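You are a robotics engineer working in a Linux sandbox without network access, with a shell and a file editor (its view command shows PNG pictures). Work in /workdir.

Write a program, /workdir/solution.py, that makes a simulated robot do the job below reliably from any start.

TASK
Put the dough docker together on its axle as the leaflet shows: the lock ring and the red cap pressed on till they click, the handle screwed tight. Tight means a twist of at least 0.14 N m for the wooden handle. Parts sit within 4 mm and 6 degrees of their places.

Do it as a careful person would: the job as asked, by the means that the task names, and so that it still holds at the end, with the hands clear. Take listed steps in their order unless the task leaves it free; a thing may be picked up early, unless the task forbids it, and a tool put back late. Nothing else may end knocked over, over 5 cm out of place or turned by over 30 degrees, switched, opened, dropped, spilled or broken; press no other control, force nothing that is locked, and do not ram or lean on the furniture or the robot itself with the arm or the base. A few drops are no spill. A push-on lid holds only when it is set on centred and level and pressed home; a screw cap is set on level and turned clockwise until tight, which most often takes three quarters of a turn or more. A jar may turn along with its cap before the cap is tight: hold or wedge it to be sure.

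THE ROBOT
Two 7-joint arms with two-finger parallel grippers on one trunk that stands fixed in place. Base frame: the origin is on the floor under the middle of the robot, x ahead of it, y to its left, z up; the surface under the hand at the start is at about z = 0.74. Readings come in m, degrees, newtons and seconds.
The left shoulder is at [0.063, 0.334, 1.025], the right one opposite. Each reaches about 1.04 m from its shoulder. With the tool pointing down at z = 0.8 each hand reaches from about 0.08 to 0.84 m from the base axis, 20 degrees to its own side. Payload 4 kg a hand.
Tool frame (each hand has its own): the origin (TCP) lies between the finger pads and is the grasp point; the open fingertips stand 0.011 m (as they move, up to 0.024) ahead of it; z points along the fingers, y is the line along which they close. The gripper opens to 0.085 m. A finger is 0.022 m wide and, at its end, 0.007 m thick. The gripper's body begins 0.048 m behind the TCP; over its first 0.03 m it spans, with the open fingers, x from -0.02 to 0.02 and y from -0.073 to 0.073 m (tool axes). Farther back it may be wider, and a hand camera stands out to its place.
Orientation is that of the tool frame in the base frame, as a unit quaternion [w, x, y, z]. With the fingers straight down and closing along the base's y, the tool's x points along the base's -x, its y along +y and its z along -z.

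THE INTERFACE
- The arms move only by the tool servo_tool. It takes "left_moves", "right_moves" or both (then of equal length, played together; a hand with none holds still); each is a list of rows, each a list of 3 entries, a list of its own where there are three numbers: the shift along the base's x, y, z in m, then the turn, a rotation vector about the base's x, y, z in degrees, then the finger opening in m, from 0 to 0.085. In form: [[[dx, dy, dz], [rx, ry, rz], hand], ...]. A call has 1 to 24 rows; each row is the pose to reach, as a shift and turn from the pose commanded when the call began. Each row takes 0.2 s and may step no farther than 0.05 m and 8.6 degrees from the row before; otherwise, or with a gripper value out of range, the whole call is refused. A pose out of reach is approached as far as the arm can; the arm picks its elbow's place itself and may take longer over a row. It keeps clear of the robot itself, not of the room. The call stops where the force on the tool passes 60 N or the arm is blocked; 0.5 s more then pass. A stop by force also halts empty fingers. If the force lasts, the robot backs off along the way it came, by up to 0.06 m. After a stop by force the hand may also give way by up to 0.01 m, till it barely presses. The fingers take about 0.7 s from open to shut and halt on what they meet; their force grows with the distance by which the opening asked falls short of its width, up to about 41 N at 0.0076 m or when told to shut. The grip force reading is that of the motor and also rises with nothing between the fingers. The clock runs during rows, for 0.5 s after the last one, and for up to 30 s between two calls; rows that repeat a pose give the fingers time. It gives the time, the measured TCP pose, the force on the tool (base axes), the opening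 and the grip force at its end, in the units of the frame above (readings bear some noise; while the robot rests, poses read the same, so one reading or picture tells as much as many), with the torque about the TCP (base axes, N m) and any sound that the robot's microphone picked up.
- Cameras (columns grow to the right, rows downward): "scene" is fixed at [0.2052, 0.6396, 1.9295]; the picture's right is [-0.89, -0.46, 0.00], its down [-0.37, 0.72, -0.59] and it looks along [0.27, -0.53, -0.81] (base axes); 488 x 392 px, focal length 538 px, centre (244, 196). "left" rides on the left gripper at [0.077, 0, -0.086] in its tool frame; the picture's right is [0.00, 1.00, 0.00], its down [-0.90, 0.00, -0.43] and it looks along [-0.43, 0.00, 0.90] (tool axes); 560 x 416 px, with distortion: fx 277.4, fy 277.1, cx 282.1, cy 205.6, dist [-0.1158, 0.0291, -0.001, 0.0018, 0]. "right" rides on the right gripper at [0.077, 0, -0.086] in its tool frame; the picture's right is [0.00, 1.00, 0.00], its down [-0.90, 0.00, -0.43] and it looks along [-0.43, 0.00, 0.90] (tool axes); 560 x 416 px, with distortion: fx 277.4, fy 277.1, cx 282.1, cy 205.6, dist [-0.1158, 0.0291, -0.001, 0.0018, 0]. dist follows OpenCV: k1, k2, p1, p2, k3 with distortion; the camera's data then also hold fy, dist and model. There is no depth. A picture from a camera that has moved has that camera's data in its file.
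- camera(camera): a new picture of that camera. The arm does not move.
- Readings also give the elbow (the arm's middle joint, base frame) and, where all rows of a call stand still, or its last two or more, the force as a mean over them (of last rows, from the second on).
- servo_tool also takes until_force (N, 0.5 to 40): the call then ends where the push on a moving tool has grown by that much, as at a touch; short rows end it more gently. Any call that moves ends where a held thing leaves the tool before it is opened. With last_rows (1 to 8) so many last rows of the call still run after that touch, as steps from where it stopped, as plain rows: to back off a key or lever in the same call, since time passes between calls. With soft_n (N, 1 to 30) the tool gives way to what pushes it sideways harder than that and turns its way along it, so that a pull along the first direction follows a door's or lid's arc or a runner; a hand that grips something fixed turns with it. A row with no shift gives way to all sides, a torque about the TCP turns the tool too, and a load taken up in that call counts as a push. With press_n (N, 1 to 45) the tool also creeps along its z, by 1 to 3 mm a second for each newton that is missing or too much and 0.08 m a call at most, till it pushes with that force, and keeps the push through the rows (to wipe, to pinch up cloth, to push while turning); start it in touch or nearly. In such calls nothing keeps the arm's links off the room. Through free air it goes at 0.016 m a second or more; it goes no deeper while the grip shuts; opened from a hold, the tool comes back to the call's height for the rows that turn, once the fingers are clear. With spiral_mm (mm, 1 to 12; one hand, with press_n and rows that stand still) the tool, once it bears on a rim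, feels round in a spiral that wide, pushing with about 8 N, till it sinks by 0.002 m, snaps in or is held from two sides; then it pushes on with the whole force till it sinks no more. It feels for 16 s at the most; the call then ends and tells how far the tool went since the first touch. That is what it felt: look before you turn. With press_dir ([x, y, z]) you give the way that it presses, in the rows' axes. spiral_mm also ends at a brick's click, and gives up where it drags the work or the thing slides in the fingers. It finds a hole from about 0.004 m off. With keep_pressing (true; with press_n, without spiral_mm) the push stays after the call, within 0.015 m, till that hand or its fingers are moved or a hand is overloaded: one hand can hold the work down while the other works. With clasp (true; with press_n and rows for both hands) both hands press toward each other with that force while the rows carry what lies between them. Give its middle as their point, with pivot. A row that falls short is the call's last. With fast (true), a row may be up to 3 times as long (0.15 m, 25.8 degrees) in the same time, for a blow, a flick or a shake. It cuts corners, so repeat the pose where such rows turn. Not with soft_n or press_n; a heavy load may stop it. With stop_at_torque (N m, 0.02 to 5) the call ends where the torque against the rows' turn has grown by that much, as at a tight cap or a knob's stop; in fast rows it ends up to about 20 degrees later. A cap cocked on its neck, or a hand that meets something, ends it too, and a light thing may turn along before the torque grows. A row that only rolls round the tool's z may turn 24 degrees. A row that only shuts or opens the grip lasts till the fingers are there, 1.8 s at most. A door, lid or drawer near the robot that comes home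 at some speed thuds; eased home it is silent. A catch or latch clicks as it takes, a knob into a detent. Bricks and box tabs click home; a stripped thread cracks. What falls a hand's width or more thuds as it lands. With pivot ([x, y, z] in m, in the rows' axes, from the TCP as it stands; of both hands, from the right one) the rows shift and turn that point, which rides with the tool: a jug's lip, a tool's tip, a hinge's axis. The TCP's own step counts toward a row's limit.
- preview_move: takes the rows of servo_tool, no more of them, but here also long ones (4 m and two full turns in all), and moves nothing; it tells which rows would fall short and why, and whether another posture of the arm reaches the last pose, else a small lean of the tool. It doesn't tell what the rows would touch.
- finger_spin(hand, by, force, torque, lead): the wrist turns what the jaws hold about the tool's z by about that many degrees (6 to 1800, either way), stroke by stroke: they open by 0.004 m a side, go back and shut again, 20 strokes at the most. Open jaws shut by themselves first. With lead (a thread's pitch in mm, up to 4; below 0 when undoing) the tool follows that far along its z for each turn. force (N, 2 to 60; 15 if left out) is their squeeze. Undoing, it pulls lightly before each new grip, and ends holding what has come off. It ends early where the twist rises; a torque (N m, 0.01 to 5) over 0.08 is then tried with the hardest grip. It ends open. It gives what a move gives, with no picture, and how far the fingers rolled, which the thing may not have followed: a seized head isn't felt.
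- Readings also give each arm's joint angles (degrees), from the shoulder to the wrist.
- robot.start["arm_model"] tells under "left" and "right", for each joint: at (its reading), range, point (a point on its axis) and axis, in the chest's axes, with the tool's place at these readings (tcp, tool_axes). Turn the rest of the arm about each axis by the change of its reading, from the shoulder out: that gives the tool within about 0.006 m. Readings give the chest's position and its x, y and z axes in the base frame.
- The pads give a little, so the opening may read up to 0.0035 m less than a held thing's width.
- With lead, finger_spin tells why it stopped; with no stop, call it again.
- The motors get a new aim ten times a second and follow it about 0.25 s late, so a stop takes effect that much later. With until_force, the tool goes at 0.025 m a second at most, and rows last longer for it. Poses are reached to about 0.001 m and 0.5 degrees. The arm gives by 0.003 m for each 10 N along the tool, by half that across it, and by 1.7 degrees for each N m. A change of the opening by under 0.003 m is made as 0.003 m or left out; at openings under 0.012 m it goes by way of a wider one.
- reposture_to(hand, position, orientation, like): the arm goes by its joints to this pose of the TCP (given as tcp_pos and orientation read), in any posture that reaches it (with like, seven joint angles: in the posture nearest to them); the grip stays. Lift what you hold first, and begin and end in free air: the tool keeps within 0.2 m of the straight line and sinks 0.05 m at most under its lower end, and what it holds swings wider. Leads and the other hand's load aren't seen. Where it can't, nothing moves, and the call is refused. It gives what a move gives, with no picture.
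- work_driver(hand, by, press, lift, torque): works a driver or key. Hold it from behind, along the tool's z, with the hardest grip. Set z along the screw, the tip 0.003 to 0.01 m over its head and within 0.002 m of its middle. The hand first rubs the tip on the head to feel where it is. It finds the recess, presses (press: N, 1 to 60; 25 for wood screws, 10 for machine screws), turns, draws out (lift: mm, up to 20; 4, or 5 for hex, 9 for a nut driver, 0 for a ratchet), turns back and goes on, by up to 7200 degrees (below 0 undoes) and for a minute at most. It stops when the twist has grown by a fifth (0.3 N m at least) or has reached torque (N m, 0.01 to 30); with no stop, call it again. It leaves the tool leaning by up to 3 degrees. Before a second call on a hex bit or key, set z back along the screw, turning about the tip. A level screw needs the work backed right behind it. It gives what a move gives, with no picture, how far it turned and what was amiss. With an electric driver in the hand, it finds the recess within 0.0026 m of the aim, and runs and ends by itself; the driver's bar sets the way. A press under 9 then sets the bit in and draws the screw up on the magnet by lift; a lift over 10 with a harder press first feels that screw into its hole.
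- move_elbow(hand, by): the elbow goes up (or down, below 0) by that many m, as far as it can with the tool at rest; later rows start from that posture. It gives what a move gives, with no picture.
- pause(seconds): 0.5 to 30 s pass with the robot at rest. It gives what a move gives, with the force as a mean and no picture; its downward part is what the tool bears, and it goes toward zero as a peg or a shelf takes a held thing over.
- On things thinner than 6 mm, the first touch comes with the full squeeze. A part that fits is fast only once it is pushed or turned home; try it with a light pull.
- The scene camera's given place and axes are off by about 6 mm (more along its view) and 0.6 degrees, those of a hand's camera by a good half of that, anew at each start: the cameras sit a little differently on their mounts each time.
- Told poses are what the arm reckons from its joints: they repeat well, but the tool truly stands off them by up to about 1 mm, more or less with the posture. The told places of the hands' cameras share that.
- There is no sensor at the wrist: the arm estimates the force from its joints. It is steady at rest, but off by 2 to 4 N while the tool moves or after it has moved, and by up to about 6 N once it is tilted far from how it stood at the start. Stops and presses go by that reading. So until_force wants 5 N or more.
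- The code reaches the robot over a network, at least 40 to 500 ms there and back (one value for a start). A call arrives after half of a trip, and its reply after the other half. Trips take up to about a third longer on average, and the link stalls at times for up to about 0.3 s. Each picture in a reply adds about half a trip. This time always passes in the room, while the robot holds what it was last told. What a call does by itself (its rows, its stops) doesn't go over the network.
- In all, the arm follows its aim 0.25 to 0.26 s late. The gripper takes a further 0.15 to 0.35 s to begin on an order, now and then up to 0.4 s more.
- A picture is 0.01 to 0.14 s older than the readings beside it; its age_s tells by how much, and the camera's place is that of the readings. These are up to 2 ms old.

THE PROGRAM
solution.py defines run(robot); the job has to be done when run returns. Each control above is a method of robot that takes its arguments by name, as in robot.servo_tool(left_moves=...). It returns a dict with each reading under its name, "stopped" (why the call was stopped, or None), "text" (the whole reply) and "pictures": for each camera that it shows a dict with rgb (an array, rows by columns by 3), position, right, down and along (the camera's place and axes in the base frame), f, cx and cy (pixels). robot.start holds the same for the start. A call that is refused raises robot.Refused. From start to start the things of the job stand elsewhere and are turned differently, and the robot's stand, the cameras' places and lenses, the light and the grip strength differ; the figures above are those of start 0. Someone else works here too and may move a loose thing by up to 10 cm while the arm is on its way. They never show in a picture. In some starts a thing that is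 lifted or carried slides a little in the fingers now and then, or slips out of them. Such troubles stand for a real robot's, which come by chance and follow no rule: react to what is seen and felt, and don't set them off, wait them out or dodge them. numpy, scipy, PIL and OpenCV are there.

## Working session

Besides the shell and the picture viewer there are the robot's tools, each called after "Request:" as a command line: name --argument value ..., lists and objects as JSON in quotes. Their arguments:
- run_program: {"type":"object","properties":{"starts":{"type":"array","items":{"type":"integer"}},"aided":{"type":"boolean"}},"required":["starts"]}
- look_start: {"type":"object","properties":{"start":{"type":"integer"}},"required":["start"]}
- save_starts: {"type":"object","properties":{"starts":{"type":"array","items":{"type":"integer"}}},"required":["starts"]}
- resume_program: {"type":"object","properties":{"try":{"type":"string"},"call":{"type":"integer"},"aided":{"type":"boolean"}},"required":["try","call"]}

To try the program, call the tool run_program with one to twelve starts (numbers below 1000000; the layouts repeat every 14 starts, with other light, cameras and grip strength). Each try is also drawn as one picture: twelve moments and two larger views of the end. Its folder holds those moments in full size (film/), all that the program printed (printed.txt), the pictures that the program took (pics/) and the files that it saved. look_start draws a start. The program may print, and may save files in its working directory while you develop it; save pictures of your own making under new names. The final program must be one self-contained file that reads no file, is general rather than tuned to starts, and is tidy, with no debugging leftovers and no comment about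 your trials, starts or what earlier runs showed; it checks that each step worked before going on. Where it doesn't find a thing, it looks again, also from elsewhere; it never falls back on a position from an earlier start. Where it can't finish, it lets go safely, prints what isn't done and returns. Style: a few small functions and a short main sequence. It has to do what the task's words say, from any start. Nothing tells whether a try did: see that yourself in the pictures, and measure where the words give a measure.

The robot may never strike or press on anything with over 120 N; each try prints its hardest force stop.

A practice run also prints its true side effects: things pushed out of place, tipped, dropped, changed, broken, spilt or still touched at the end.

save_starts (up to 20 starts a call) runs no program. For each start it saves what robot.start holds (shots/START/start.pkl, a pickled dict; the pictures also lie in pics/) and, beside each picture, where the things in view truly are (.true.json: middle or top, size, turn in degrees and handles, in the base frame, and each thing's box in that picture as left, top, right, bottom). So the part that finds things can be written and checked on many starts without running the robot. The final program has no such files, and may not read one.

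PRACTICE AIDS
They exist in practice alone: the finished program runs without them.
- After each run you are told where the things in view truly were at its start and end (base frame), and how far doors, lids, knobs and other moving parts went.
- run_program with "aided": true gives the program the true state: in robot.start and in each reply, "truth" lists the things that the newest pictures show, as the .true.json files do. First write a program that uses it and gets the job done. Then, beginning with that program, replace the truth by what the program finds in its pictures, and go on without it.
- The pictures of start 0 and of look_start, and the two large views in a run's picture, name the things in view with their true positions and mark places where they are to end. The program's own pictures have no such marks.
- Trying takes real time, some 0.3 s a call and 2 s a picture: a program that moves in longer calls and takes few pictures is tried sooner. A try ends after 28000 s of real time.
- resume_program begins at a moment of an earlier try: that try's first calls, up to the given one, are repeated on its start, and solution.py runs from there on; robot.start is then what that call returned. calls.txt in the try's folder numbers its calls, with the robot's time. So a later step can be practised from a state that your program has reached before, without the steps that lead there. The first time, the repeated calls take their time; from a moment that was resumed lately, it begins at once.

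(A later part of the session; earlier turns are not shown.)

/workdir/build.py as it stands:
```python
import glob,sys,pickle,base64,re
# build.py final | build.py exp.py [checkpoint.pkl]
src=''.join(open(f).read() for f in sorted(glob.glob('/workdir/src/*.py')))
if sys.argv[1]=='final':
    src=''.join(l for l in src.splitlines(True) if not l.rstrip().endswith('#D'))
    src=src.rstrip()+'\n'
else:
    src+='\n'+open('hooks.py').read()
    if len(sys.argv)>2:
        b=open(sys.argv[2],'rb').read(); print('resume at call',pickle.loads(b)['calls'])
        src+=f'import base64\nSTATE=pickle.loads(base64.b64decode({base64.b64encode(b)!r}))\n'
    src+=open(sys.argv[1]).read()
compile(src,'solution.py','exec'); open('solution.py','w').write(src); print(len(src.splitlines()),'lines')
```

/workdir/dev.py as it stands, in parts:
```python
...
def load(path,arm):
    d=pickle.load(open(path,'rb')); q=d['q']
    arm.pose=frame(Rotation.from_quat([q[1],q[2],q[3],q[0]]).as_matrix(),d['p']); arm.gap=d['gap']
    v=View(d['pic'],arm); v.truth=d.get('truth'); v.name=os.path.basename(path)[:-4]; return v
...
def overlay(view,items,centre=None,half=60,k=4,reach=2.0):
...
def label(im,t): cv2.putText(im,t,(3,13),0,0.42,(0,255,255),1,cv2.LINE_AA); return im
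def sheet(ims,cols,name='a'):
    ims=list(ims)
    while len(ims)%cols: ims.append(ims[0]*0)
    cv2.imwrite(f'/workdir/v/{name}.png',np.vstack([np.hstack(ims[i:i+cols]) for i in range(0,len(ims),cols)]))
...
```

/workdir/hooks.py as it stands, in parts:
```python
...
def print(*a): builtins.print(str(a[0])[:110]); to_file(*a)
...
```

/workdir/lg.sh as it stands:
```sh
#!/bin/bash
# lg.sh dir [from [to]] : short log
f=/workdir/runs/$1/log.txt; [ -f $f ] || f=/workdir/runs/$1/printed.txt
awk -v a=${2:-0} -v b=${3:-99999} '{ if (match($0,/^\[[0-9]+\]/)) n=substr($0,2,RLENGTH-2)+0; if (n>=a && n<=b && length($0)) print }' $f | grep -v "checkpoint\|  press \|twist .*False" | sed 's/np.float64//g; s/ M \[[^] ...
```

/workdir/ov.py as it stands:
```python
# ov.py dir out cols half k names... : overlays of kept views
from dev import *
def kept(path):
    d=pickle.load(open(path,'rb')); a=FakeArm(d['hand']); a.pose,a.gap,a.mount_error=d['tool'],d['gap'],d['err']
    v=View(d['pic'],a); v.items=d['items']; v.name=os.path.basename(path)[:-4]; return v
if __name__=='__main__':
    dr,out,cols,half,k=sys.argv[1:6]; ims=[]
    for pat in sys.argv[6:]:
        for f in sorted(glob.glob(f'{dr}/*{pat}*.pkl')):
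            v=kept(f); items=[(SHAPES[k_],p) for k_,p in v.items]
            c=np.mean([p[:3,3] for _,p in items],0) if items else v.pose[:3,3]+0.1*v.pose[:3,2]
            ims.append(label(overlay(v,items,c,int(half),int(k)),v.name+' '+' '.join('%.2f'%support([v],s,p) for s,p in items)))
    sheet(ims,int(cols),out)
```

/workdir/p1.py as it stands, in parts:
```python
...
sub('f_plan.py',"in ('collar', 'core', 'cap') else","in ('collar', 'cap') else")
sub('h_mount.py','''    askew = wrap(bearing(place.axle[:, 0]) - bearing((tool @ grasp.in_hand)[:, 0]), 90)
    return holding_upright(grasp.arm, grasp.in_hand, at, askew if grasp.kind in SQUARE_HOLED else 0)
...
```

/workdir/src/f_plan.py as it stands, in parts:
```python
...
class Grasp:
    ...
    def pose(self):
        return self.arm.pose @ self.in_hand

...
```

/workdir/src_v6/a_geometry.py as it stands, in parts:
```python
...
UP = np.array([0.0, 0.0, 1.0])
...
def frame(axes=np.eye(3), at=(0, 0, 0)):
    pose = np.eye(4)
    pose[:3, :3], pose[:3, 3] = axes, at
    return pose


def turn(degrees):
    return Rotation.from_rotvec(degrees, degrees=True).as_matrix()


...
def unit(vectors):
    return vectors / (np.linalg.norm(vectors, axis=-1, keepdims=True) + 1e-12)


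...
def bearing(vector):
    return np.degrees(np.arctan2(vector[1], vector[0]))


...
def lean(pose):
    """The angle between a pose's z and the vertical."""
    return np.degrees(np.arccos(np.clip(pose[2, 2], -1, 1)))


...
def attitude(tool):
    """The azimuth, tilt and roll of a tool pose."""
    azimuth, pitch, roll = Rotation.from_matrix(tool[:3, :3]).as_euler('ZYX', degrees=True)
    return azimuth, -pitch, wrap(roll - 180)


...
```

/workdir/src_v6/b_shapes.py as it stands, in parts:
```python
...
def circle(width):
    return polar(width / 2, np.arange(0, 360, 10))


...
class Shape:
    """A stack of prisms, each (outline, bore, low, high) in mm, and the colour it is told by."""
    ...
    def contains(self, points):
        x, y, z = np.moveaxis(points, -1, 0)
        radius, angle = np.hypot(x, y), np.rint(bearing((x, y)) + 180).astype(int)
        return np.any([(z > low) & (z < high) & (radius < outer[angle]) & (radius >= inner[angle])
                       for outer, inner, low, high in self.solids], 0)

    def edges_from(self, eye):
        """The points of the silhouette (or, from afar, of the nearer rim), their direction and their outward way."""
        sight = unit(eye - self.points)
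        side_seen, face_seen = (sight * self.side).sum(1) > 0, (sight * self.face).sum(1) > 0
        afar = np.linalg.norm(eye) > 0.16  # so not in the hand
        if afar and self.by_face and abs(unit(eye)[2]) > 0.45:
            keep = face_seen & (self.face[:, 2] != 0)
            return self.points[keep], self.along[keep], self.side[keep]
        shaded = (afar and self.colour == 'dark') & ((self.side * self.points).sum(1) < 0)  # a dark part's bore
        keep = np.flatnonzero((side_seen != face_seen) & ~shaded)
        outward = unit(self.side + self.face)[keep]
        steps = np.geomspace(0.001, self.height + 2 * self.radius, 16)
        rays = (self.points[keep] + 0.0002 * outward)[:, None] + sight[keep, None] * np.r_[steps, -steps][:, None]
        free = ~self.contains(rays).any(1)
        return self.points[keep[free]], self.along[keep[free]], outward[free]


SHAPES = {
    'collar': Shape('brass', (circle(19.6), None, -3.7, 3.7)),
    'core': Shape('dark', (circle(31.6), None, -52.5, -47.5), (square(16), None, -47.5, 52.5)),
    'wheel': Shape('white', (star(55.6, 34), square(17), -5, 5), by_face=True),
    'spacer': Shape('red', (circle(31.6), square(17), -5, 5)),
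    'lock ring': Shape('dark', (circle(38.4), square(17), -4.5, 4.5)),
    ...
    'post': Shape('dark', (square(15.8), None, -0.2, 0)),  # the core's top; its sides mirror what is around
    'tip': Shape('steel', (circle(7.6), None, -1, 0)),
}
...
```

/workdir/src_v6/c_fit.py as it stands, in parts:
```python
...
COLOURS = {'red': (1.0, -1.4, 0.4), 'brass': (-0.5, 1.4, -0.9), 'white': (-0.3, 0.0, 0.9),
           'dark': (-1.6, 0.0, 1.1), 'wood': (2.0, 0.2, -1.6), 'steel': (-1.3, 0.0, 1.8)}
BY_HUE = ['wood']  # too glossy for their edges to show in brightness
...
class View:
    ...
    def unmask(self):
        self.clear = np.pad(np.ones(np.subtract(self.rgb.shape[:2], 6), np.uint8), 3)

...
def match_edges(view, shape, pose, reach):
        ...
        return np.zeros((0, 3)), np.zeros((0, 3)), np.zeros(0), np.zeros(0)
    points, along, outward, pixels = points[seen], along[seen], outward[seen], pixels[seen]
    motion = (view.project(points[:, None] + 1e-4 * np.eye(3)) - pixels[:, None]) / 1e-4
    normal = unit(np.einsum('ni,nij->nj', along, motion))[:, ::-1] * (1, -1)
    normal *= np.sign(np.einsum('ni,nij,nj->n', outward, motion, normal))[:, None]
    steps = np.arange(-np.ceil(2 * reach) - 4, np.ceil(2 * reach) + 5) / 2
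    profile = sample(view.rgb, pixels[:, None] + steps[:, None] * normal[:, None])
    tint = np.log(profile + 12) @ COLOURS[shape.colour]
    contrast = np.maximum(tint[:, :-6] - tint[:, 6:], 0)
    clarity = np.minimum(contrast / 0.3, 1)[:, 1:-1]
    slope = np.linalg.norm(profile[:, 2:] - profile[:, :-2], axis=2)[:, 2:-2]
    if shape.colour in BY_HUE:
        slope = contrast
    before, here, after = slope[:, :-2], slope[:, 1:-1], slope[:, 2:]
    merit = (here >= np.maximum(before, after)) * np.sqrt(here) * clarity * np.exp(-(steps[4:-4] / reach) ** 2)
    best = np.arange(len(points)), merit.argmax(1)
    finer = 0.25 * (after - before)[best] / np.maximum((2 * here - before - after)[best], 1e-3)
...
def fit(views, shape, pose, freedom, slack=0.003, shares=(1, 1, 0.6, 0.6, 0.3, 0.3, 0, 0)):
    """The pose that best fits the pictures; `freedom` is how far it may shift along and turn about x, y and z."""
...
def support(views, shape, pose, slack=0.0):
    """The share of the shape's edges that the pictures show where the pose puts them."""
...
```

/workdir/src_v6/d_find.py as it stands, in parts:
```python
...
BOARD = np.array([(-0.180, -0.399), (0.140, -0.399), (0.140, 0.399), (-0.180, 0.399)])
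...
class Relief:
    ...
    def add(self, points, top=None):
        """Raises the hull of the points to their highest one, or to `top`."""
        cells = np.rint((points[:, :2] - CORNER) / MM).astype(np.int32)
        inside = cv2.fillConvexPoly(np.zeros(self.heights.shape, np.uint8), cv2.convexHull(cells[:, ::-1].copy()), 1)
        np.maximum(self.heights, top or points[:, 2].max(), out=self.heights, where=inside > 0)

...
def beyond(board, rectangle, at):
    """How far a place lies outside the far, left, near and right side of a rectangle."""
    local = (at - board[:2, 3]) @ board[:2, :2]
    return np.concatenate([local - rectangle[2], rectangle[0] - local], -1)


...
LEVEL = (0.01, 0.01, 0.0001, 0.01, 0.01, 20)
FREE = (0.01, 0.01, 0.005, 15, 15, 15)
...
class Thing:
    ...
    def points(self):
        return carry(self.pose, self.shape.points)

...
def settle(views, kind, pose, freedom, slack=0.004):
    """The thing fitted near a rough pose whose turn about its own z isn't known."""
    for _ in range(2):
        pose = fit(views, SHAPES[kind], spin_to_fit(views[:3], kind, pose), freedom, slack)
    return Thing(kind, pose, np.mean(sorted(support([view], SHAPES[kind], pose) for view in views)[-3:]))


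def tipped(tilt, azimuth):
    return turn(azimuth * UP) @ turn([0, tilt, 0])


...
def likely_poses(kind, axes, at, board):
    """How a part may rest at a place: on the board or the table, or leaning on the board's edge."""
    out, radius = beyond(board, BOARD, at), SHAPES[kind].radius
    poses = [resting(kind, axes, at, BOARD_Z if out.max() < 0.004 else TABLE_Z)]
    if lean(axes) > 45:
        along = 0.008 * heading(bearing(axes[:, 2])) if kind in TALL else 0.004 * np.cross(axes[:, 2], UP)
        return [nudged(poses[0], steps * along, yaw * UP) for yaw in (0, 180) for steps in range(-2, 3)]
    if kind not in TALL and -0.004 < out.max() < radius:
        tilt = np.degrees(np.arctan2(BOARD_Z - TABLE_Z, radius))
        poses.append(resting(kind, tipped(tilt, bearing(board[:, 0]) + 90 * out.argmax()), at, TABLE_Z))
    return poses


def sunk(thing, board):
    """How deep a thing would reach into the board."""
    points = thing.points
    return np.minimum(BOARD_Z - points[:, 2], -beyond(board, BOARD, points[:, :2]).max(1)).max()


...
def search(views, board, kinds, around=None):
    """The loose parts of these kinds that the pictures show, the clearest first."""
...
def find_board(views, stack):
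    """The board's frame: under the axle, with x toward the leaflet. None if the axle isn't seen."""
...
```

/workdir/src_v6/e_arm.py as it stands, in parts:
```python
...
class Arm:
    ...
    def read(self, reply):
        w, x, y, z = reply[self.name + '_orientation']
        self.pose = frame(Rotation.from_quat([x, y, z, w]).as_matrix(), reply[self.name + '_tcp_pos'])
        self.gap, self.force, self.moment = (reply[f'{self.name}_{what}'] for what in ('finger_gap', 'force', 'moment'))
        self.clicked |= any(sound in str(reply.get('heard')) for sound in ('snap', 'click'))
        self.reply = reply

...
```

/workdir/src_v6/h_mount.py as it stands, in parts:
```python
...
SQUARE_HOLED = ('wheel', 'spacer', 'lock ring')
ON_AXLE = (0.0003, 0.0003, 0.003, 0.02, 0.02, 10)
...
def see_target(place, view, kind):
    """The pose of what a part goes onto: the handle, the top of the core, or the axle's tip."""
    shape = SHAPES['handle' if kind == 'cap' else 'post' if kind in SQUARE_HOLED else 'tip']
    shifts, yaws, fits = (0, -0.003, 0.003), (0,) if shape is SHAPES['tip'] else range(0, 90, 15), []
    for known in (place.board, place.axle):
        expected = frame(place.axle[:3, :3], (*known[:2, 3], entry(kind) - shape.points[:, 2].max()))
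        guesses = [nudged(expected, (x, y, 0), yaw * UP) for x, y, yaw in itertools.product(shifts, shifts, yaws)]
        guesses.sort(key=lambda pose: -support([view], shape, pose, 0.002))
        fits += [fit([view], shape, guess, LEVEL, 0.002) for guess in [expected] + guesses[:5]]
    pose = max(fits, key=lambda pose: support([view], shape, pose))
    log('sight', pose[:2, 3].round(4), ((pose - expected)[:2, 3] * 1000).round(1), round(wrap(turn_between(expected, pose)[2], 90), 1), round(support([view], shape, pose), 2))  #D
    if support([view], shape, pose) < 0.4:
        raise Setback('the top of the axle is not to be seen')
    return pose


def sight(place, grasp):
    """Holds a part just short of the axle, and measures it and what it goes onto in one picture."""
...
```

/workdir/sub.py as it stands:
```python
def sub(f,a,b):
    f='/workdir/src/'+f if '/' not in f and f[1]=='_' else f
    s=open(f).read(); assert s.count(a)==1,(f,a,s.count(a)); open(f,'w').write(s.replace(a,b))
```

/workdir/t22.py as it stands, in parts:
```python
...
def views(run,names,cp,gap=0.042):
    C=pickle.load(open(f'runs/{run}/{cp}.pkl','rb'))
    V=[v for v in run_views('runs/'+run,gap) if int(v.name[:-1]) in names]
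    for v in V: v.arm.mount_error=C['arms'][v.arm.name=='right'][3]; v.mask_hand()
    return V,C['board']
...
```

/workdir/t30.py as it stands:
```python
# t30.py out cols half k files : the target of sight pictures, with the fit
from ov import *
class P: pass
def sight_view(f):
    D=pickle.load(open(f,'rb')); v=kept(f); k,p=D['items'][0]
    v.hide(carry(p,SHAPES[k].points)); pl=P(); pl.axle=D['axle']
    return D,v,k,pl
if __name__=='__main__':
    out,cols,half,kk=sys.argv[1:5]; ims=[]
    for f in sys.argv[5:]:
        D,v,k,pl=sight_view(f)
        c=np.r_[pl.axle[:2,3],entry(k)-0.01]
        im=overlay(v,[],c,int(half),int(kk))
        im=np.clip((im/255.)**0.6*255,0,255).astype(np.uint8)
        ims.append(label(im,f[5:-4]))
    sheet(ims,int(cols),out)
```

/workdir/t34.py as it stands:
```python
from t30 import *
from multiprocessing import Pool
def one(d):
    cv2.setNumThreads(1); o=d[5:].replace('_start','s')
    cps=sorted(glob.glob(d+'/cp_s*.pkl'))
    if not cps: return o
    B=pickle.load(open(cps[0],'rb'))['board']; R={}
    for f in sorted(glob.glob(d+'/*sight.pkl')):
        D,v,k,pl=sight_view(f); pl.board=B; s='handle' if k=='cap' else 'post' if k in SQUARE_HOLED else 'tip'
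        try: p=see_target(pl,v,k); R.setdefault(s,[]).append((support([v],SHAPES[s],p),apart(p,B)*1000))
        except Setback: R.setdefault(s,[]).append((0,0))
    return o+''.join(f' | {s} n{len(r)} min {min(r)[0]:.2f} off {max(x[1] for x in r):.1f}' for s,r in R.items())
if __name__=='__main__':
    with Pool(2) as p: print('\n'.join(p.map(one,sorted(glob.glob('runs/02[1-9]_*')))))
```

```bash
cd /workdir && cat t22.py | head -20; ls runs/030_start64/pics | grep png | sed -n 14,24p | tr '\n' ' '; python3 - <<'E'
import json,glob
for f in glob.glob('shots/8/pics/*.true.json')+glob.glob('shots/6/pics/*.true.json'):
    for t in json.load(open(f))['things']:
        if 'collar' in t['name'] and t['tilt']: print(f,t['centre'],t['tilt'],t['yaw'],t['foot_top_z'])
E
```

```text
from ov import *
def views(run,names,cp,gap=0.042):
    C=pickle.load(open(f'runs/{run}/{cp}.pkl','rb'))
    V=[v for v in run_views('runs/'+run,gap) if int(v.name[:-1]) in names]
    for v in V: v.arm.mount_error=C['arms'][v.arm.name=='right'][3]; v.mask_hand()
    return V,C['board']
if __name__=='__main__':
  ims=[]
  for names,at in (((809,813,815),(0.494,-0.212)),((889,891,893),(0.492,-0.031))):
    V,B=views('024_start41',names,'cp_s14')
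    R=[]
    for az in range(0,360,30):
        p=resting('cap',tipped(89,az),at,BOARD_Z); t=settle(V,'cap',p,FREE); R.append(t)
        print(az,round(support(V,t.shape,p,0.004),2),t.pose[:3,3],round(lean(t.pose)),round(bearing(t.pose[:,2])),round(t.quality,2))
    print([[round(float(support(V,t.shape,resting('cap',tipped(tl,az),at,BOARD_Z),0.004)),2) for az in range(0,360,30)] for tl in (30,60)])
    t=max(R,key=lambda t:t.quality); u=best_fit(V,'cap',likely_poses('cap',np.eye(3),np.array(at),B))
    for x in (t,u):
      for v in V: ims.append(label(overlay(v,[(x.shape,x.pose)],None,26,5),v.name+' %.2f'%support([v],x.shape,x.pose)))
  sheet(ims,6)
040_left.png 056_left.png 059_left.png 061_left.png 069_left.png 071_left.png 073_left.png 081_left.png 090_left.png 092_left.png 094_left.png shots/8/pics/000_scene.true.json [0.448, 0.068, 0.75] 48 75.0 [0.737, 0.762]
shots/8/pics/000_right.true.json [0.448, 0.068, 0.75] 48 75.0 [0.737, 0.762]
shots/8/pics/000_left.true.json [0.448, 0.068, 0.75] 48 75.0 [0.737, 0.762]
shots/6/pics/000_scene.true.json [0.477, -0.243, 0.75] 49 80.0 [0.74, 0.76]
shots/6/pics/000_right.true.json [0.477, -0.243, 0.75] 49 80.0 [0.74, 0.76]
shots/6/pics/000_left.true.json [0.477, -0.243, 0.75] 49 80.0 [0.74, 0.76]
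```

```bash
cd /workdir && cat > t38.py <<'E'
from t22 import *
ims=[]
V,B=views('030_start64',(69,71,73),'cp_s0',0.0755)
at=np.array([0.448,0.068]); print(beyond(B,BOARD,at),[ (v.pose[:3,3]-(*at,0.75)).round(3) for v in V])
ps=likely_poses('collar',np.eye(3),at,B)
for p in ps:
    t=settle(V,'collar',p,LEVEL if Thing('collar',p).level else FREE); print(p[:3,3],round(lean(p)),'->',t.pose[:3,3],round(lean(t.pose)),round(bearing(t.pose[:,2])),round(t.quality,2),round(sunk(t,B)*1000,1))
    for v in V: ims.append(label(overlay(v,[(t.shape,t.pose)],np.r_[at,0.75],24,5),v.name+' %.2f'%support([v],t.shape,t.pose)))
for v in V: ims.append(overlay(v,[],np.r_[at,0.75],24,5))
p=frame(tipped(48,180),(0.448,0.068,0.75))
for v in V: ims.append(label(overlay(v,[(t.shape,p)],np.r_[at,0.75],24,5),'true %.2f'%support([v],t.shape,p)))
sheet(ims,6)
E
python3 t38.py
```

```text
[-0.3285 -0.3678  0.0085 -0.4302] [array([-0.027,  0.073,  0.24 ]), array([-0.005,  0.004,  0.239]), array([-0.076, -0.002,  0.24 ])]
[0.448  0.068  0.7437] 0 -> [0.4484 0.0676 0.7437] 0 154 0.71 1.7
[0.448  0.068  0.7499] 51 -> [0.4481 0.0679 0.7468] 43 -174 0.81 1.2
```

View /workdir/v/a.png

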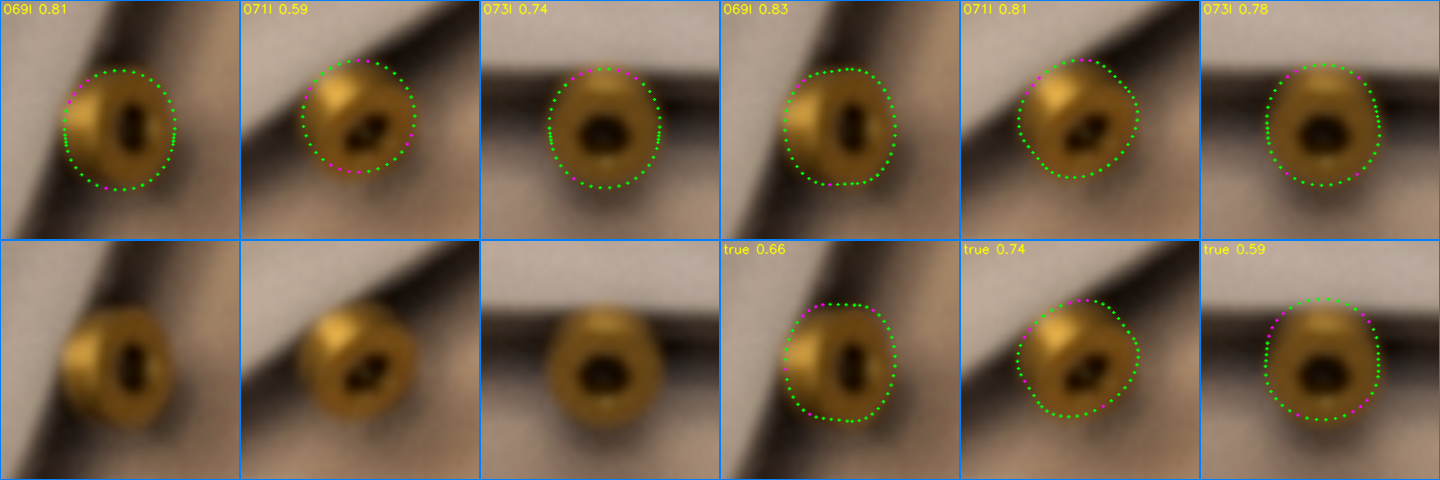

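```bash
cd /workdir && python3 - <<'E'
from sub import sub
sub('d_find.py','-0.004 < out.max() < radius:','-0.004 < out.max() < radius + 0.006:')
E
cat > t39.py <<'E'
from t22 import *
for run,ns,at in (('030_start64',(56,59,61),(0.448,0.068)),('030_start64',(69,71,73),(0.448,0.068)),('030_start64',(90,92,94),(0.448,0.068)),('030_start64',range(105,120),(0.448,0.068)),('030_start64',range(125,140),(0.448,0.068)),('026_start50',(69,71,73),(0.448,0.068)),('026_start50',range(88,96),(0.448,0.068)),('030_start66',range(0,35),(0.48,0.116)),('030_start56',range(0,35),(0.439,-0.289))):
    V,B=views(run,ns,'cp_s0',0.0755)
    print(run,[v.name for v in V][:4],[(t.pose[:3,3].round(3),round(lean(t.pose)),round(float(t.quality),2)) for t in search(V,B,['collar'],np.array(at))])
E
python3 t39.py; time python3 t6.py 2>&1 | cut -c1-220 | tail -30
```

```text
030_start64 ['056l', '059l', '061l'] [(array([0.448, 0.067, 0.749]), 44, 0.77)]
030_start64 ['069l', '071l', '073l'] [(array([0.448, 0.068, 0.749]), 43, 0.81)]
030_start64 ['090l', '092l', '094l'] [(array([0.448, 0.068, 0.749]), 45, 0.75)]
030_start64 ['111l', '113l', '115l'] [(array([0.448, 0.068, 0.749]), 43, 0.78)]
030_start64 ['132l', '134l', '136l'] [(array([0.445, 0.068, 0.744]), 0, 0.68)]
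026_start50 ['069l', '071l', '073l'] [(array([0.448, 0.068, 0.749]), 42, 0.83)]
026_start50 ['090l', '092l', '094l'] [(array([0.448, 0.068, 0.749]), 43, 0.83)]
030_start66 ['008l', '011l', '013l', '016l'] [(array([0.479, 0.116, 0.744]), 0, 0.89), (array([0.504, 0.044, 0.756]), 0, 0.88)]
030_start56 ['008l', '011l', '013l', '016l'] [(array([ 0.439, -0.29 ,  0.749]), 39, 0.65)]
0: board err [ 0.155 -0.373] yaw -0.2 2.0s 37.5s minq 0.59
   collar err [ 0.179  0.901 -0.313] lean 50/0 yaw 0 q 0.59
   handle err [ 1.498 -0.375  0.   ] lean 90/91 yaw 2 q 0.62
2: board err [-0.484  0.108] yaw -0.5 1.9s 35.2s minq 0.83
3: board err [ 0.211 -0.217] yaw 0.0 2.0s 37.8s minq 0.79
4: board err [-0.14   0.702] yaw 0.2 2.0s 34.6s minq 0.81
5: board err [0.797 0.969] yaw -0.5 1.9s 36.3s minq 0.86
6: board err [-0.986  0.378] yaw 0.0 2.0s 39.6s minq 0.72
   collar err [-0.571  0.779 -1.153] lean 37/49 yaw 0 q 0.76
   wheel err [-2.147 -0.378 -0.45 ] lean 21/22 yaw 0 q 0.78
7: board err [-1.079  0.275] yaw 0.0 1.9s 31.3s minq 0.77
   spacer err [-1.238  0.789  0.748] lean 46/37 yaw 0 q 0.77
8: board err [-0.518 -0.601] yaw -0.5 2.0s 42.4s minq 0.65
   collar err [-0.172  0.367 -6.3  ] lean 0/48 yaw 0 q 0.65
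   wheel err [-0.048 -0.534 -0.436] lean 16/18 yaw 0 q 0.67
9: board err [-0.171  0.149] yaw 0.2 2.1s 41.2s minq 0.81
11: board err [-1.698 -0.463] yaw -0.2 2.0s 32.9s minq 0.84
13: board err [ 0.463 -0.276] yaw 0.0 1.9s 41.0s minq 0.80
24: board err [ 0.219 -0.485] yaw 0.5 1.8s 37.4s minq 0.77
26: board err [-0.678  0.395] yaw 0.2 1.7s 38.7s minq 0.68
   core err [-0.66 -0.02 -0.5 ] lean 0/0 yaw -1 q 0.68
real	4m33.671s
user	8m27.346s
sys	0m1.386s
```

```bash
cd /workdir && cp src/b_shapes.py /tmp/b_shapes.py && cat > t40.py <<'E'
from ov import *
o={}
for d in sorted(glob.glob('runs/02[56]_*')+glob.glob('runs/030_*')):
    for tag in ('after','hover'):
        for f in sorted(glob.glob(f'{d}/*{tag}.pkl')):
            D=pickle.load(open(f,'rb')); k,p=D['items'][0]
            if k!='collar': continue
            v=kept(f); t=settle([v],k,p,ON_AXLE if tag=='after' else LEVEL,0.003); o.setdefault(tag,[]).append((t.quality,np.linalg.norm((t.pose-p)[:3,3])*1000))
for k,r in o.items(): r=np.array(r); print(k,len(r),np.percentile(r[:,0],[0,10,50,90]).round(2),np.percentile(r[:,1],[50,90,100]).round(1))
E
python3 t40.py; python3 - <<'E'
from sub import sub
sub('b_shapes.py',"""        shaded = (afar and self.colour == 'dark') & ((self.side * self.points).sum(1) < 0)  # a dark part's bore
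        keep = np.flatnonzero((side_seen != face_seen) & ~shaded)
        outward = unit(self.side + self.face)[keep]
        steps = np.geomspace(0.001, self.height + 2 * self.radius, 16)
        rays = (self.points[keep] + 0.0002 * outward)[:, None] + sight[keep, None] * np.r_[steps, -steps][:, None]
        free = ~self.contains(rays).any(1)
        return self.points[keep[free]], self.along[keep[free]], outward[free]
""","""        bore, outward = (self.side * self.points).sum(1) < 0, unit(self.side + self.face)
        keep = (side_seen != face_seen) & ~(bore & (afar and self.colour == 'dark'))
        steps = np.geomspace(0.001, self.height + 2 * self.radius, 16)
        rays = (self.points + 0.0002 * outward)[keep, None] + sight[keep, None] * np.r_[steps, -steps][:, None]
        keep[keep] = ~self.contains(rays).any(1)
        if self.colour == 'brass':  # a collar's narrow bore shows as a dark spot
            keep[bore], outward[bore] = face_seen[bore] & afar, self.side[bore]
        return self.points[keep], self.along[keep], outward[keep]
""")
sub('b_shapes.py',"(circle(19.6), None, -3.7, 3.7)","(circle(19.6), circle(7.8)[::2], -3.7, 3.7)")
E
python3 t40.py; python3 t39.py
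```

```text
after 49 [0.16 0.32 0.69 0.76] [0.2 0.6 0.8]
hover 47 [0.67 0.84 0.89 0.94] [0.  0.1 0.2]
after 49 [0.17 0.29 0.6  0.68] [0.3 0.6 1.7]
hover 47 [0.53 0.67 0.76 0.8 ] [0.1 0.2 0.2]
030_start64 ['056l', '059l', '061l'] [(array([0.448, 0.067, 0.749]), 45, 0.63)]
030_start64 ['069l', '071l', '073l'] [(array([0.448, 0.068, 0.749]), 44, 0.63)]
030_start64 ['090l', '092l', '094l'] [(array([0.448, 0.068, 0.75 ]), 45, 0.64)]
030_start64 ['111l', '113l', '115l'] [(array([0.448, 0.068, 0.749]), 43, 0.6)]
030_start64 ['132l', '134l', '136l'] [(array([0.445, 0.068, 0.744]), 0, 0.53)]
026_start50 ['069l', '071l', '073l'] [(array([0.448, 0.068, 0.749]), 42, 0.68)]
026_start50 ['090l', '092l', '094l'] [(array([0.448, 0.068, 0.749]), 42, 0.73)]
030_start66 ['008l', '011l', '013l', '016l'] [(array([0.504, 0.044, 0.756]), 0, 0.74), (array([0.479, 0.116, 0.744]), 0, 0.73)]
030_start56 ['008l', '011l', '013l', '016l'] [(array([ 0.438, -0.29 ,  0.749]), 40, 0.55)]
```

```bash
cd /workdir && cp /tmp/b_shapes.py src/b_shapes.py; W=200 ./lg.sh 030_start56 | grep -i -E "collar" | grep -v "^\[26\]" | cut -c1-150; grep -h "inspect" runs/02[56]_*/log.txt runs/02[5]_*/printed.txt runs/030_*/log.txt | awk '{k=$3; q=$5; if ($3=="lock") {q=$6}; n[k]++; if (q<0.5) {l[k]++; s[k]=s[k]" "q}} END {for (k in n) print k, n[k], l[k]+0, s[k]}'
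```

```text
[80] found [('collar', [0.44, -0.291, 0.744], 0, (0.81))]
[83] confirm collar [-0.1 -0.6 0. ] [0. -0. 0.6] [0.91]
[87] picked collar r z 0.7798 err [-0.1 -0.4 -0.1] att [18. 22. -0.] F [-0.8, -0.8, 2.6] gap 0.0197 q [18, 39, -1, 116, 9, 3, -9] 
[89] held collar ref 0.0 slid 0.0 [-0.4 -1.6 0. ] 0.0 0.82 
[96] inspect collar 0.4 0.81 [-0.1 0.1] others [(8, 0.61), (17, 0.43)] 
[324] confirm collar [-1. 0.6 0. ] [-0. -0. -1.3] [0.87]
[328] picked collar r z 0.7680 err [0.3 -0.7 0.1] att [-12. 22. 0.] F [1.0, -1.9, 1.1] gap 0.0191 q [30, 37, 23, 140, 17, -16, -43] 
[330] held collar ref 0.0 slid 0.0 [-0.2 -1.6 0. ] 0.0 0.75 
[337] inspect collar 2.2 0.7 [-0.2 0.2] others [] 
lock 18 0 
core 20 0 
spacer 75 0 
cap 18 0 
wheel 94 0 
handle 36 0 
collar 49 15  0.18 0.45 0.42 0.39 0.28 0.43 0.36 0.3 0.4 0.31 0.38 0.3 0.33 0.44 0.48
```

```bash
cd /workdir && grep "inspect collar" runs/02[56]_*/log.txt runs/025_*/printed.txt runs/030_*/log.txt | awk '$5<0.62' | cut -c6-130 | sed 's/.log.txt//; s/.printed.txt//; s/inspect collar//'
```

```text
026_start51:[66]  -0.5 0.18 [-0.1  0.2] others [] 
026_start51:[68]  3.5 0.45 [-0.3  0.5] others [] 
026_start51:[70]  2.8 0.42 [-0.3  0.7] others [] 
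026_start51:[355]  1.2 0.39 [-0.2  0.2] others [] 
026_start51:[357]  1.3 0.28 [-0.2  0.2] others [] 
026_start51:[359]  2.0 0.43 [-0.5  0.4] others [] 
026_start53:[104]  1.8 0.51 [0.2 0.2] others [(6, 0.47)] 
026_start53:[414]  1.5 0.36 [-0.3  0.1] others [] 
026_start53:[416]  1.4 0.52 [-0.1  0.2] others [] 
025_start42:[100]  1.2 0.6 [-0.1  0.4] others [(7, 0.55)] 
025_start42:[349]  -0.3 0.3 [-0.2 -0.2] others [] 
025_start42:[351]  0.3 0.52 [-0.1 -0.1] others [] 
025_start45:[380]  1.6 0.56 [-0.4  0.2] others [] 
030_start57:[67]  0.3 0.4 [ 0.1 -0.2] others [(9, 0.31)] 
030_start57:[69]  -0.3 0.52 [ 0.3 -0.3] others [(8, 0.39), (13, 0.34)] 
030_start57:[286]  -0.2 0.31 [-0.1  0.2] others [] 
030_start57:[288]  2.5 0.38 [ 0.4 -0.2] others [] 
030_start57:[290]  -0.4 0.3 [0.  0.3] others [] 
030_start62:[87]  0.5 0.55 [-0.   0.2] others [(7, 0.49)] 
030_start62:[418]  1.4 0.33 [-0.1 -0.2] others [] 
030_start62:[420]  1.8 0.52 [-0.2 -0.2] others [] 
030_start66:[389]  1.6 0.44 [-0.1 -0.2] others [] 
030_start66:[391]  1.2 0.48 [ 0.3 -0.6] others [] 
```

```bash
cd /workdir && cat > t41.py <<'E'
from ov import *
ims=[]
for f in ['026_start51/0066','026_start51/0068','026_start51/0355','026_start51/0357','030_start57/0067','030_start57/0286','030_start57/0290','030_start62/0418','030_start56/0096','030_start56/0337']:
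    v=kept(f'runs/{f}_after.pkl'); k,p=v.items[0]; ims.append(label(overlay(v,[(SHAPES[k],p)],None,36,4),f[4:]+' %.2f'%support([v],SHAPES[k],p)))
sheet(ims,5)
E
python3 t41.py
```

```text
(no output)
```

View /workdir/v/a.png

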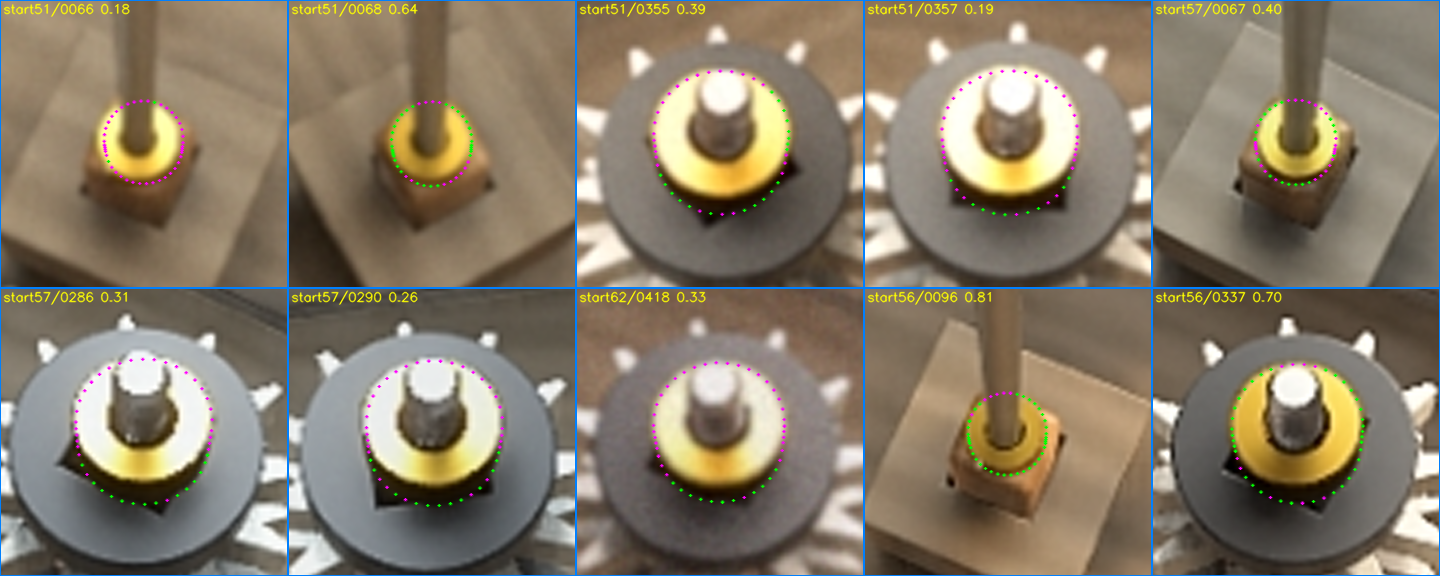

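```bash
cd /workdir && python3 - <<'E'
s=open('t40.py').read()
s=s.replace("('after','hover')","('after','hover','sight')").replace("v=kept(f); t=settle([v],k,p,ON_AXLE if tag=='after' else LEVEL,0.003);","v=kept(f); (v.unmask() if tag=='sight' else 0); t=settle([v],k,p,ON_AXLE if tag=='after' else LEVEL,0.003);")
open('t40.py','w').write(s)
E
python3 t40.py; python3 - <<'E'
from sub import sub
sub('c_fit.py',"""    contrast = np.maximum(""","""    if shape.colour == 'brass':  # where it mirrors a lamp, it shows white
        tint += 0.7 * np.clip((profile[..., 1] - 210) / 35, 0, 1)
    contrast = np.maximum(""")
E
python3 t40.py; python3 t39.py | tail -4
```

```text
after 49 [0.16 0.32 0.69 0.76] [0.2 0.6 0.8]
hover 47 [0.67 0.84 0.89 0.94] [0.  0.1 0.2]
sight 40 [0.6  0.67 0.78 0.83] [0.  0.1 0.1]
after 49 [0.48 0.67 0.73 0.79] [0.3 0.9 1.3]
hover 47 [0.67 0.84 0.89 0.94] [0.  0.1 0.2]
sight 40 [0.6  0.66 0.78 0.83] [0.  0.1 0.1]
026_start50 ['069l', '071l', '073l'] [(array([0.448, 0.068, 0.749]), 42, 0.83)]
026_start50 ['090l', '092l', '094l'] [(array([0.448, 0.068, 0.749]), 43, 0.83)]
030_start66 ['008l', '011l', '013l', '016l'] [(array([0.479, 0.116, 0.744]), 0, 0.89), (array([0.504, 0.044, 0.756]), 0, 0.88)]
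030_start56 ['008l', '011l', '013l', '016l'] [(array([ 0.439, -0.29 ,  0.749]), 39, 0.65)]
```

```bash
cd /workdir && cat > t42.py <<'E'
from t30 import *
R=[]
for d in sorted(glob.glob('runs/02[1-6]_*')+glob.glob('runs/030_*')):
    cps=sorted(glob.glob(d+'/cp_s*.pkl'))
    if not cps: continue
    B=pickle.load(open(cps[0],'rb'))['board']
    for f in sorted(glob.glob(d+'/*sight.pkl')):
        D,v,k,pl=sight_view(f); pl.board=B
        if k in SQUARE_HOLED or k=='cap': continue
        p=see_target(pl,v,k); R.append((support([v],SHAPES['tip'],p),f,v,p))
R.sort(key=lambda r:r[0]); seen=set(); ims=[]
for s,f,v,p in R:
    if f[:16] not in seen: seen.add(f[:16]); ims.append(label(overlay(v,[(SHAPES['tip'],p)],None,22,5),f[9:21]+' %.2f'%s))
sheet(ims[:10]+ims[-2:],6)
for w in (7.0,7.3,7.6,7.9,8.2):
  for c in ((-1.3,0,1.8),(-0.8,0,1.8),(-2,0,3)):
    COLOURS['steel']=c; sh=Shape('steel',(circle(w),None,-1,0)); q=[support([v],sh,fit([v],sh,p,LEVEL,0.001)) for s,f,v,p in R]; print(w,c,np.percentile(q,[0,10,50,90]).round(2))
E
python3 t42.py
```

```text
7.0 (-1.3, 0, 1.8) [0.47 0.61 0.8  0.92]
7.0 (-0.8, 0, 1.8) [0.44 0.66 0.79 0.92]
7.0 (-2, 0, 3) [0.6  0.68 0.82 0.92]
7.3 (-1.3, 0, 1.8) [0.46 0.61 0.78 0.89]
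7.3 (-0.8, 0, 1.8) [0.42 0.62 0.78 0.9 ]
7.3 (-2, 0, 3) [0.57 0.68 0.79 0.9 ]
7.6 (-1.3, 0, 1.8) [0.45 0.56 0.78 0.85]
7.6 (-0.8, 0, 1.8) [0.42 0.59 0.76 0.86]
7.6 (-2, 0, 3) [0.53 0.65 0.79 0.87]
7.9 (-1.3, 0, 1.8) [0.46 0.53 0.74 0.86]
7.9 (-0.8, 0, 1.8) [0.4  0.59 0.73 0.84]
7.9 (-2, 0, 3) [0.49 0.62 0.77 0.86]
8.2 (-1.3, 0, 1.8) [0.39 0.5  0.72 0.87]
8.2 (-0.8, 0, 1.8) [0.4  0.57 0.69 0.83]
8.2 (-2, 0, 3) [0.48 0.58 0.74 0.87]
```

View /workdir/v/a.png

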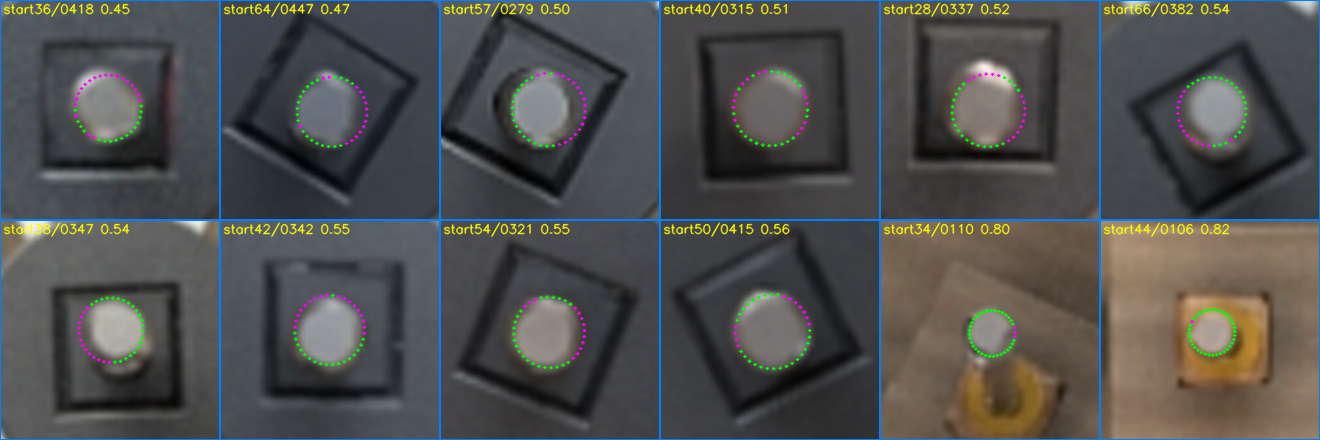

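```bash
cd /workdir && python3 - <<'E'
s=open('t42.py').read(); s=s[:s.index('for w in')]+'''
for w in (6.4,6.7,7.0):
    COLOURS['steel']=(-2,0,3); sh=Shape('steel',(circle(w),None,-1,0)); F=[fit([v],sh,p,LEVEL,0.001) for s,f,v,p in R]
    q=[support([r[2]],sh,p) for r,p in zip(R,F)]; d=np.array([(turn(-attitude(r[2].tool)[0]*UP)@(p-r[3])[:3,3])[:2]*1000 for r,p in zip(R,F)])
    print(w,np.percentile(q,[0,10,50,90]).round(2),d.mean(0).round(2),d.std(0).round(2),np.abs(d).max(0).round(2))
'''
open('t42.py','w').write(s)
E
python3 t42.py; cat runs/02[56]_*/log.txt runs/02[125]_*/printed.txt runs/030_*/log.txt 2>/dev/null | python3 -c "
import sys,re,numpy as np
H={};C={}
for l in sys.stdin:
    m=re.match(r'\[\d+\] held (.*) ref .*\] \S+ (\S+)',l.split('|')[0])
    if m: H.setdefault(m[1],[]).append(float(m[2]))
    m=re.match(r'\[\d+\] confirm ([a-z ]*) \[.*\] \[.*\] \[(.*)\]',l)
    if m: C.setdefault(m[1],[]).append(max(map(float,m[2].split())))
for n,D in (('held',H),('confirm',C)):
    for k,v in D.items(): print(n,k,len(v),np.sort(v)[:4],np.median(v))
"
```

```text
6.4 [0.49 0.67 0.81 0.94] [0.05 0.01] [0.51 0.53] [1.19 1.2 ]
6.7 [0.62 0.69 0.82 0.93] [ 0.03 -0.03] [0.43 0.45] [0.97 1.06]
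7.0 [0.6  0.68 0.82 0.92] [ 0.01 -0.02] [0.33 0.34] [1.03 0.86]
held collar 59 [0.59 0.64 0.64 0.65] 0.77
held core 30 [0.33 0.34 0.35 0.35] 0.39
held wheel 170 [0.56 0.62 0.62 0.63] 0.82
held spacer 119 [0.57 0.72 0.73 0.75] 0.88
held lock ring 29 [0.68 0.72 0.72 0.72] 0.77
held handle 28 [0.49 0.52 0.6  0.61] 0.72
held cap 51 [0.43 0.43 0.43 0.44] 0.82
confirm core 33 [0.5  0.53 0.53 0.55] 0.57
confirm handle 70 [0.52 0.72 0.72 0.73] 0.9
confirm collar 78 [0.68 0.68 0.73 0.73] 0.9
confirm wheel 191 [0.66 0.68 0.69 0.71] 0.89
confirm spacer 140 [0.53 0.54 0.71 0.72] 0.85
confirm lock ring 34 [0.43 0.48 0.48 0.49] 0.7
confirm cap 32 [0.49 0.55 0.8  0.84] 0.94
```

```bash
cd /workdir && python3 - <<'E'
from sub import sub
sub('b_shapes.py',"(circle(7.6), None, -1, 0)","(circle(6.9), None, -1, 0)")
sub('c_fit.py',"'steel': (-1.3, 0.0, 1.8)","'steel': (-2.0, 0.0, 3.0)")
sub('h_mount.py',"support([view], shape, pose) < 0.4:","support([view], shape, pose) < 0.3:")
E
cat > t43.py <<'E'
from ov import *
R={}
for d in sorted(glob.glob('runs/02[1256]_*')+glob.glob('runs/03*_*')):
    for tag in ('hover','sight'):
      for f in sorted(glob.glob(f'{d}/*{tag}.pkl')):
        D=pickle.load(open(f,'rb')); k,p=D['items'][0]
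        if (k,tag) not in (('lock ring','hover'),('cap','sight'),('core','hover')): continue
        v=kept(f); (v.unmask() if tag=='sight' else 0); R.setdefault(k,{}).setdefault(d,(support([v],SHAPES[k],p),f,v,p))
ims=[]
for k,r in R.items():
    for s,f,v,p in sorted(r.values(),key=lambda r:r[0])[:6]:
        h={'lock ring':42,'cap':63,'core':63}[k]; ims.append(label(overlay(v,[(SHAPES[k],p)],None,h,126//h),f[9:21]+' %.2f %d'%(s,lean(p))))
sheet(ims,6)
E
python3 t43.py
```

```text
(no output)
```

View /workdir/v/a.png

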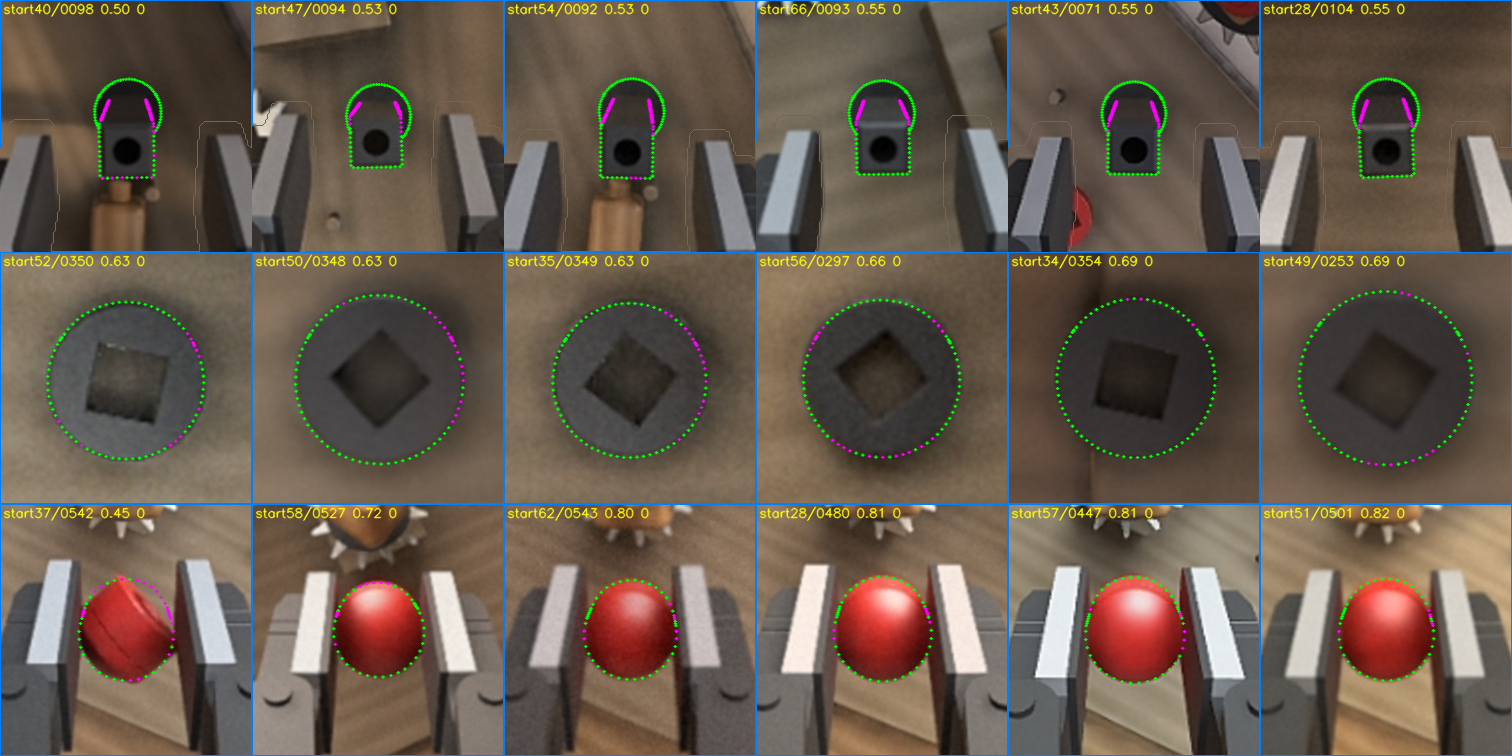

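```bash
cd /workdir && python3 t34.py | awk 'NF>3 {print $1,$6,$8,$13,$15}' | tr '\n' ';'; echo; cat > t44.py <<'E'
from t22 import *
for d in sorted(glob.glob('runs/030_*')+glob.glob('runs/026_*')):
    V,B=views(d[5:],range(0,35),'cp_s0',0.085); b=find_board(V,[]); print(d[-2:],b is not None and ((b-B)[:2,3]*1000).round(1),end='; ')
E
python3 t44.py; python3 build.py x0.py
```

```text
021s28 0.68 1.2 0.74 0.9;021s30 0.73 1.5 0.66 1.2;021s34 0.85 2.0 0.78 3.1;021s38 0.82 2.6 0.75 2.3;022s34 0.86 2.2 0.78 2.9;022s35 0.84 2.9 0.70 2.6;022s36 0.64 1.5 0.72 2.9;022s37 0.77 1.0 0.81 0.8;022s39 0.87 1.3 0.58 1.2;022s40 0.68 1.8 0.66 2.1;024s41 0.77 1.4 0.73 1.4;025s42 0.85 0.9 0.87 1.6;025s43 0.83 0.8 0.62 1.3;025s45 0.66 1.6 0.81 1.7;025s46 0.82 1.9 0.83 2.9;025s47 0.77 1.3 0.73 1.6;025s55 0.71 1.2 0.68 1.3;026s44 0.78 1.5 0.62 1.2;026s48 0.78 0.3 0.55 2.5;026s49 0.72 1.2 0.68 1.2;026s50 0.62 1.7 0.72 1.0;026s51 0.73 0.6 0.80 1.5;026s52 0.77 2.1 0.81 2.8;026s53 0.81 0.6 0.77 1.2;026s54 0.83 1.2 0.66 1.5;027s44 0.91 1.1  ;028s48 0.53 0.8  ;
44 [0. 0.]; 48 [0. 0.]; 49 [0. 0.]; 50 [0. 0.]; 51 [0. 0.]; 52 [0. 0.]; 53 [0. 0.]; 54 [0. 0.]; 56 [0. 0.]; 57 [0. 0.]; 58 [0. 0.]; 62 [0. 0.]; 64 [0. 0.]; 66 [0. 0.]; 1667 lines
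```

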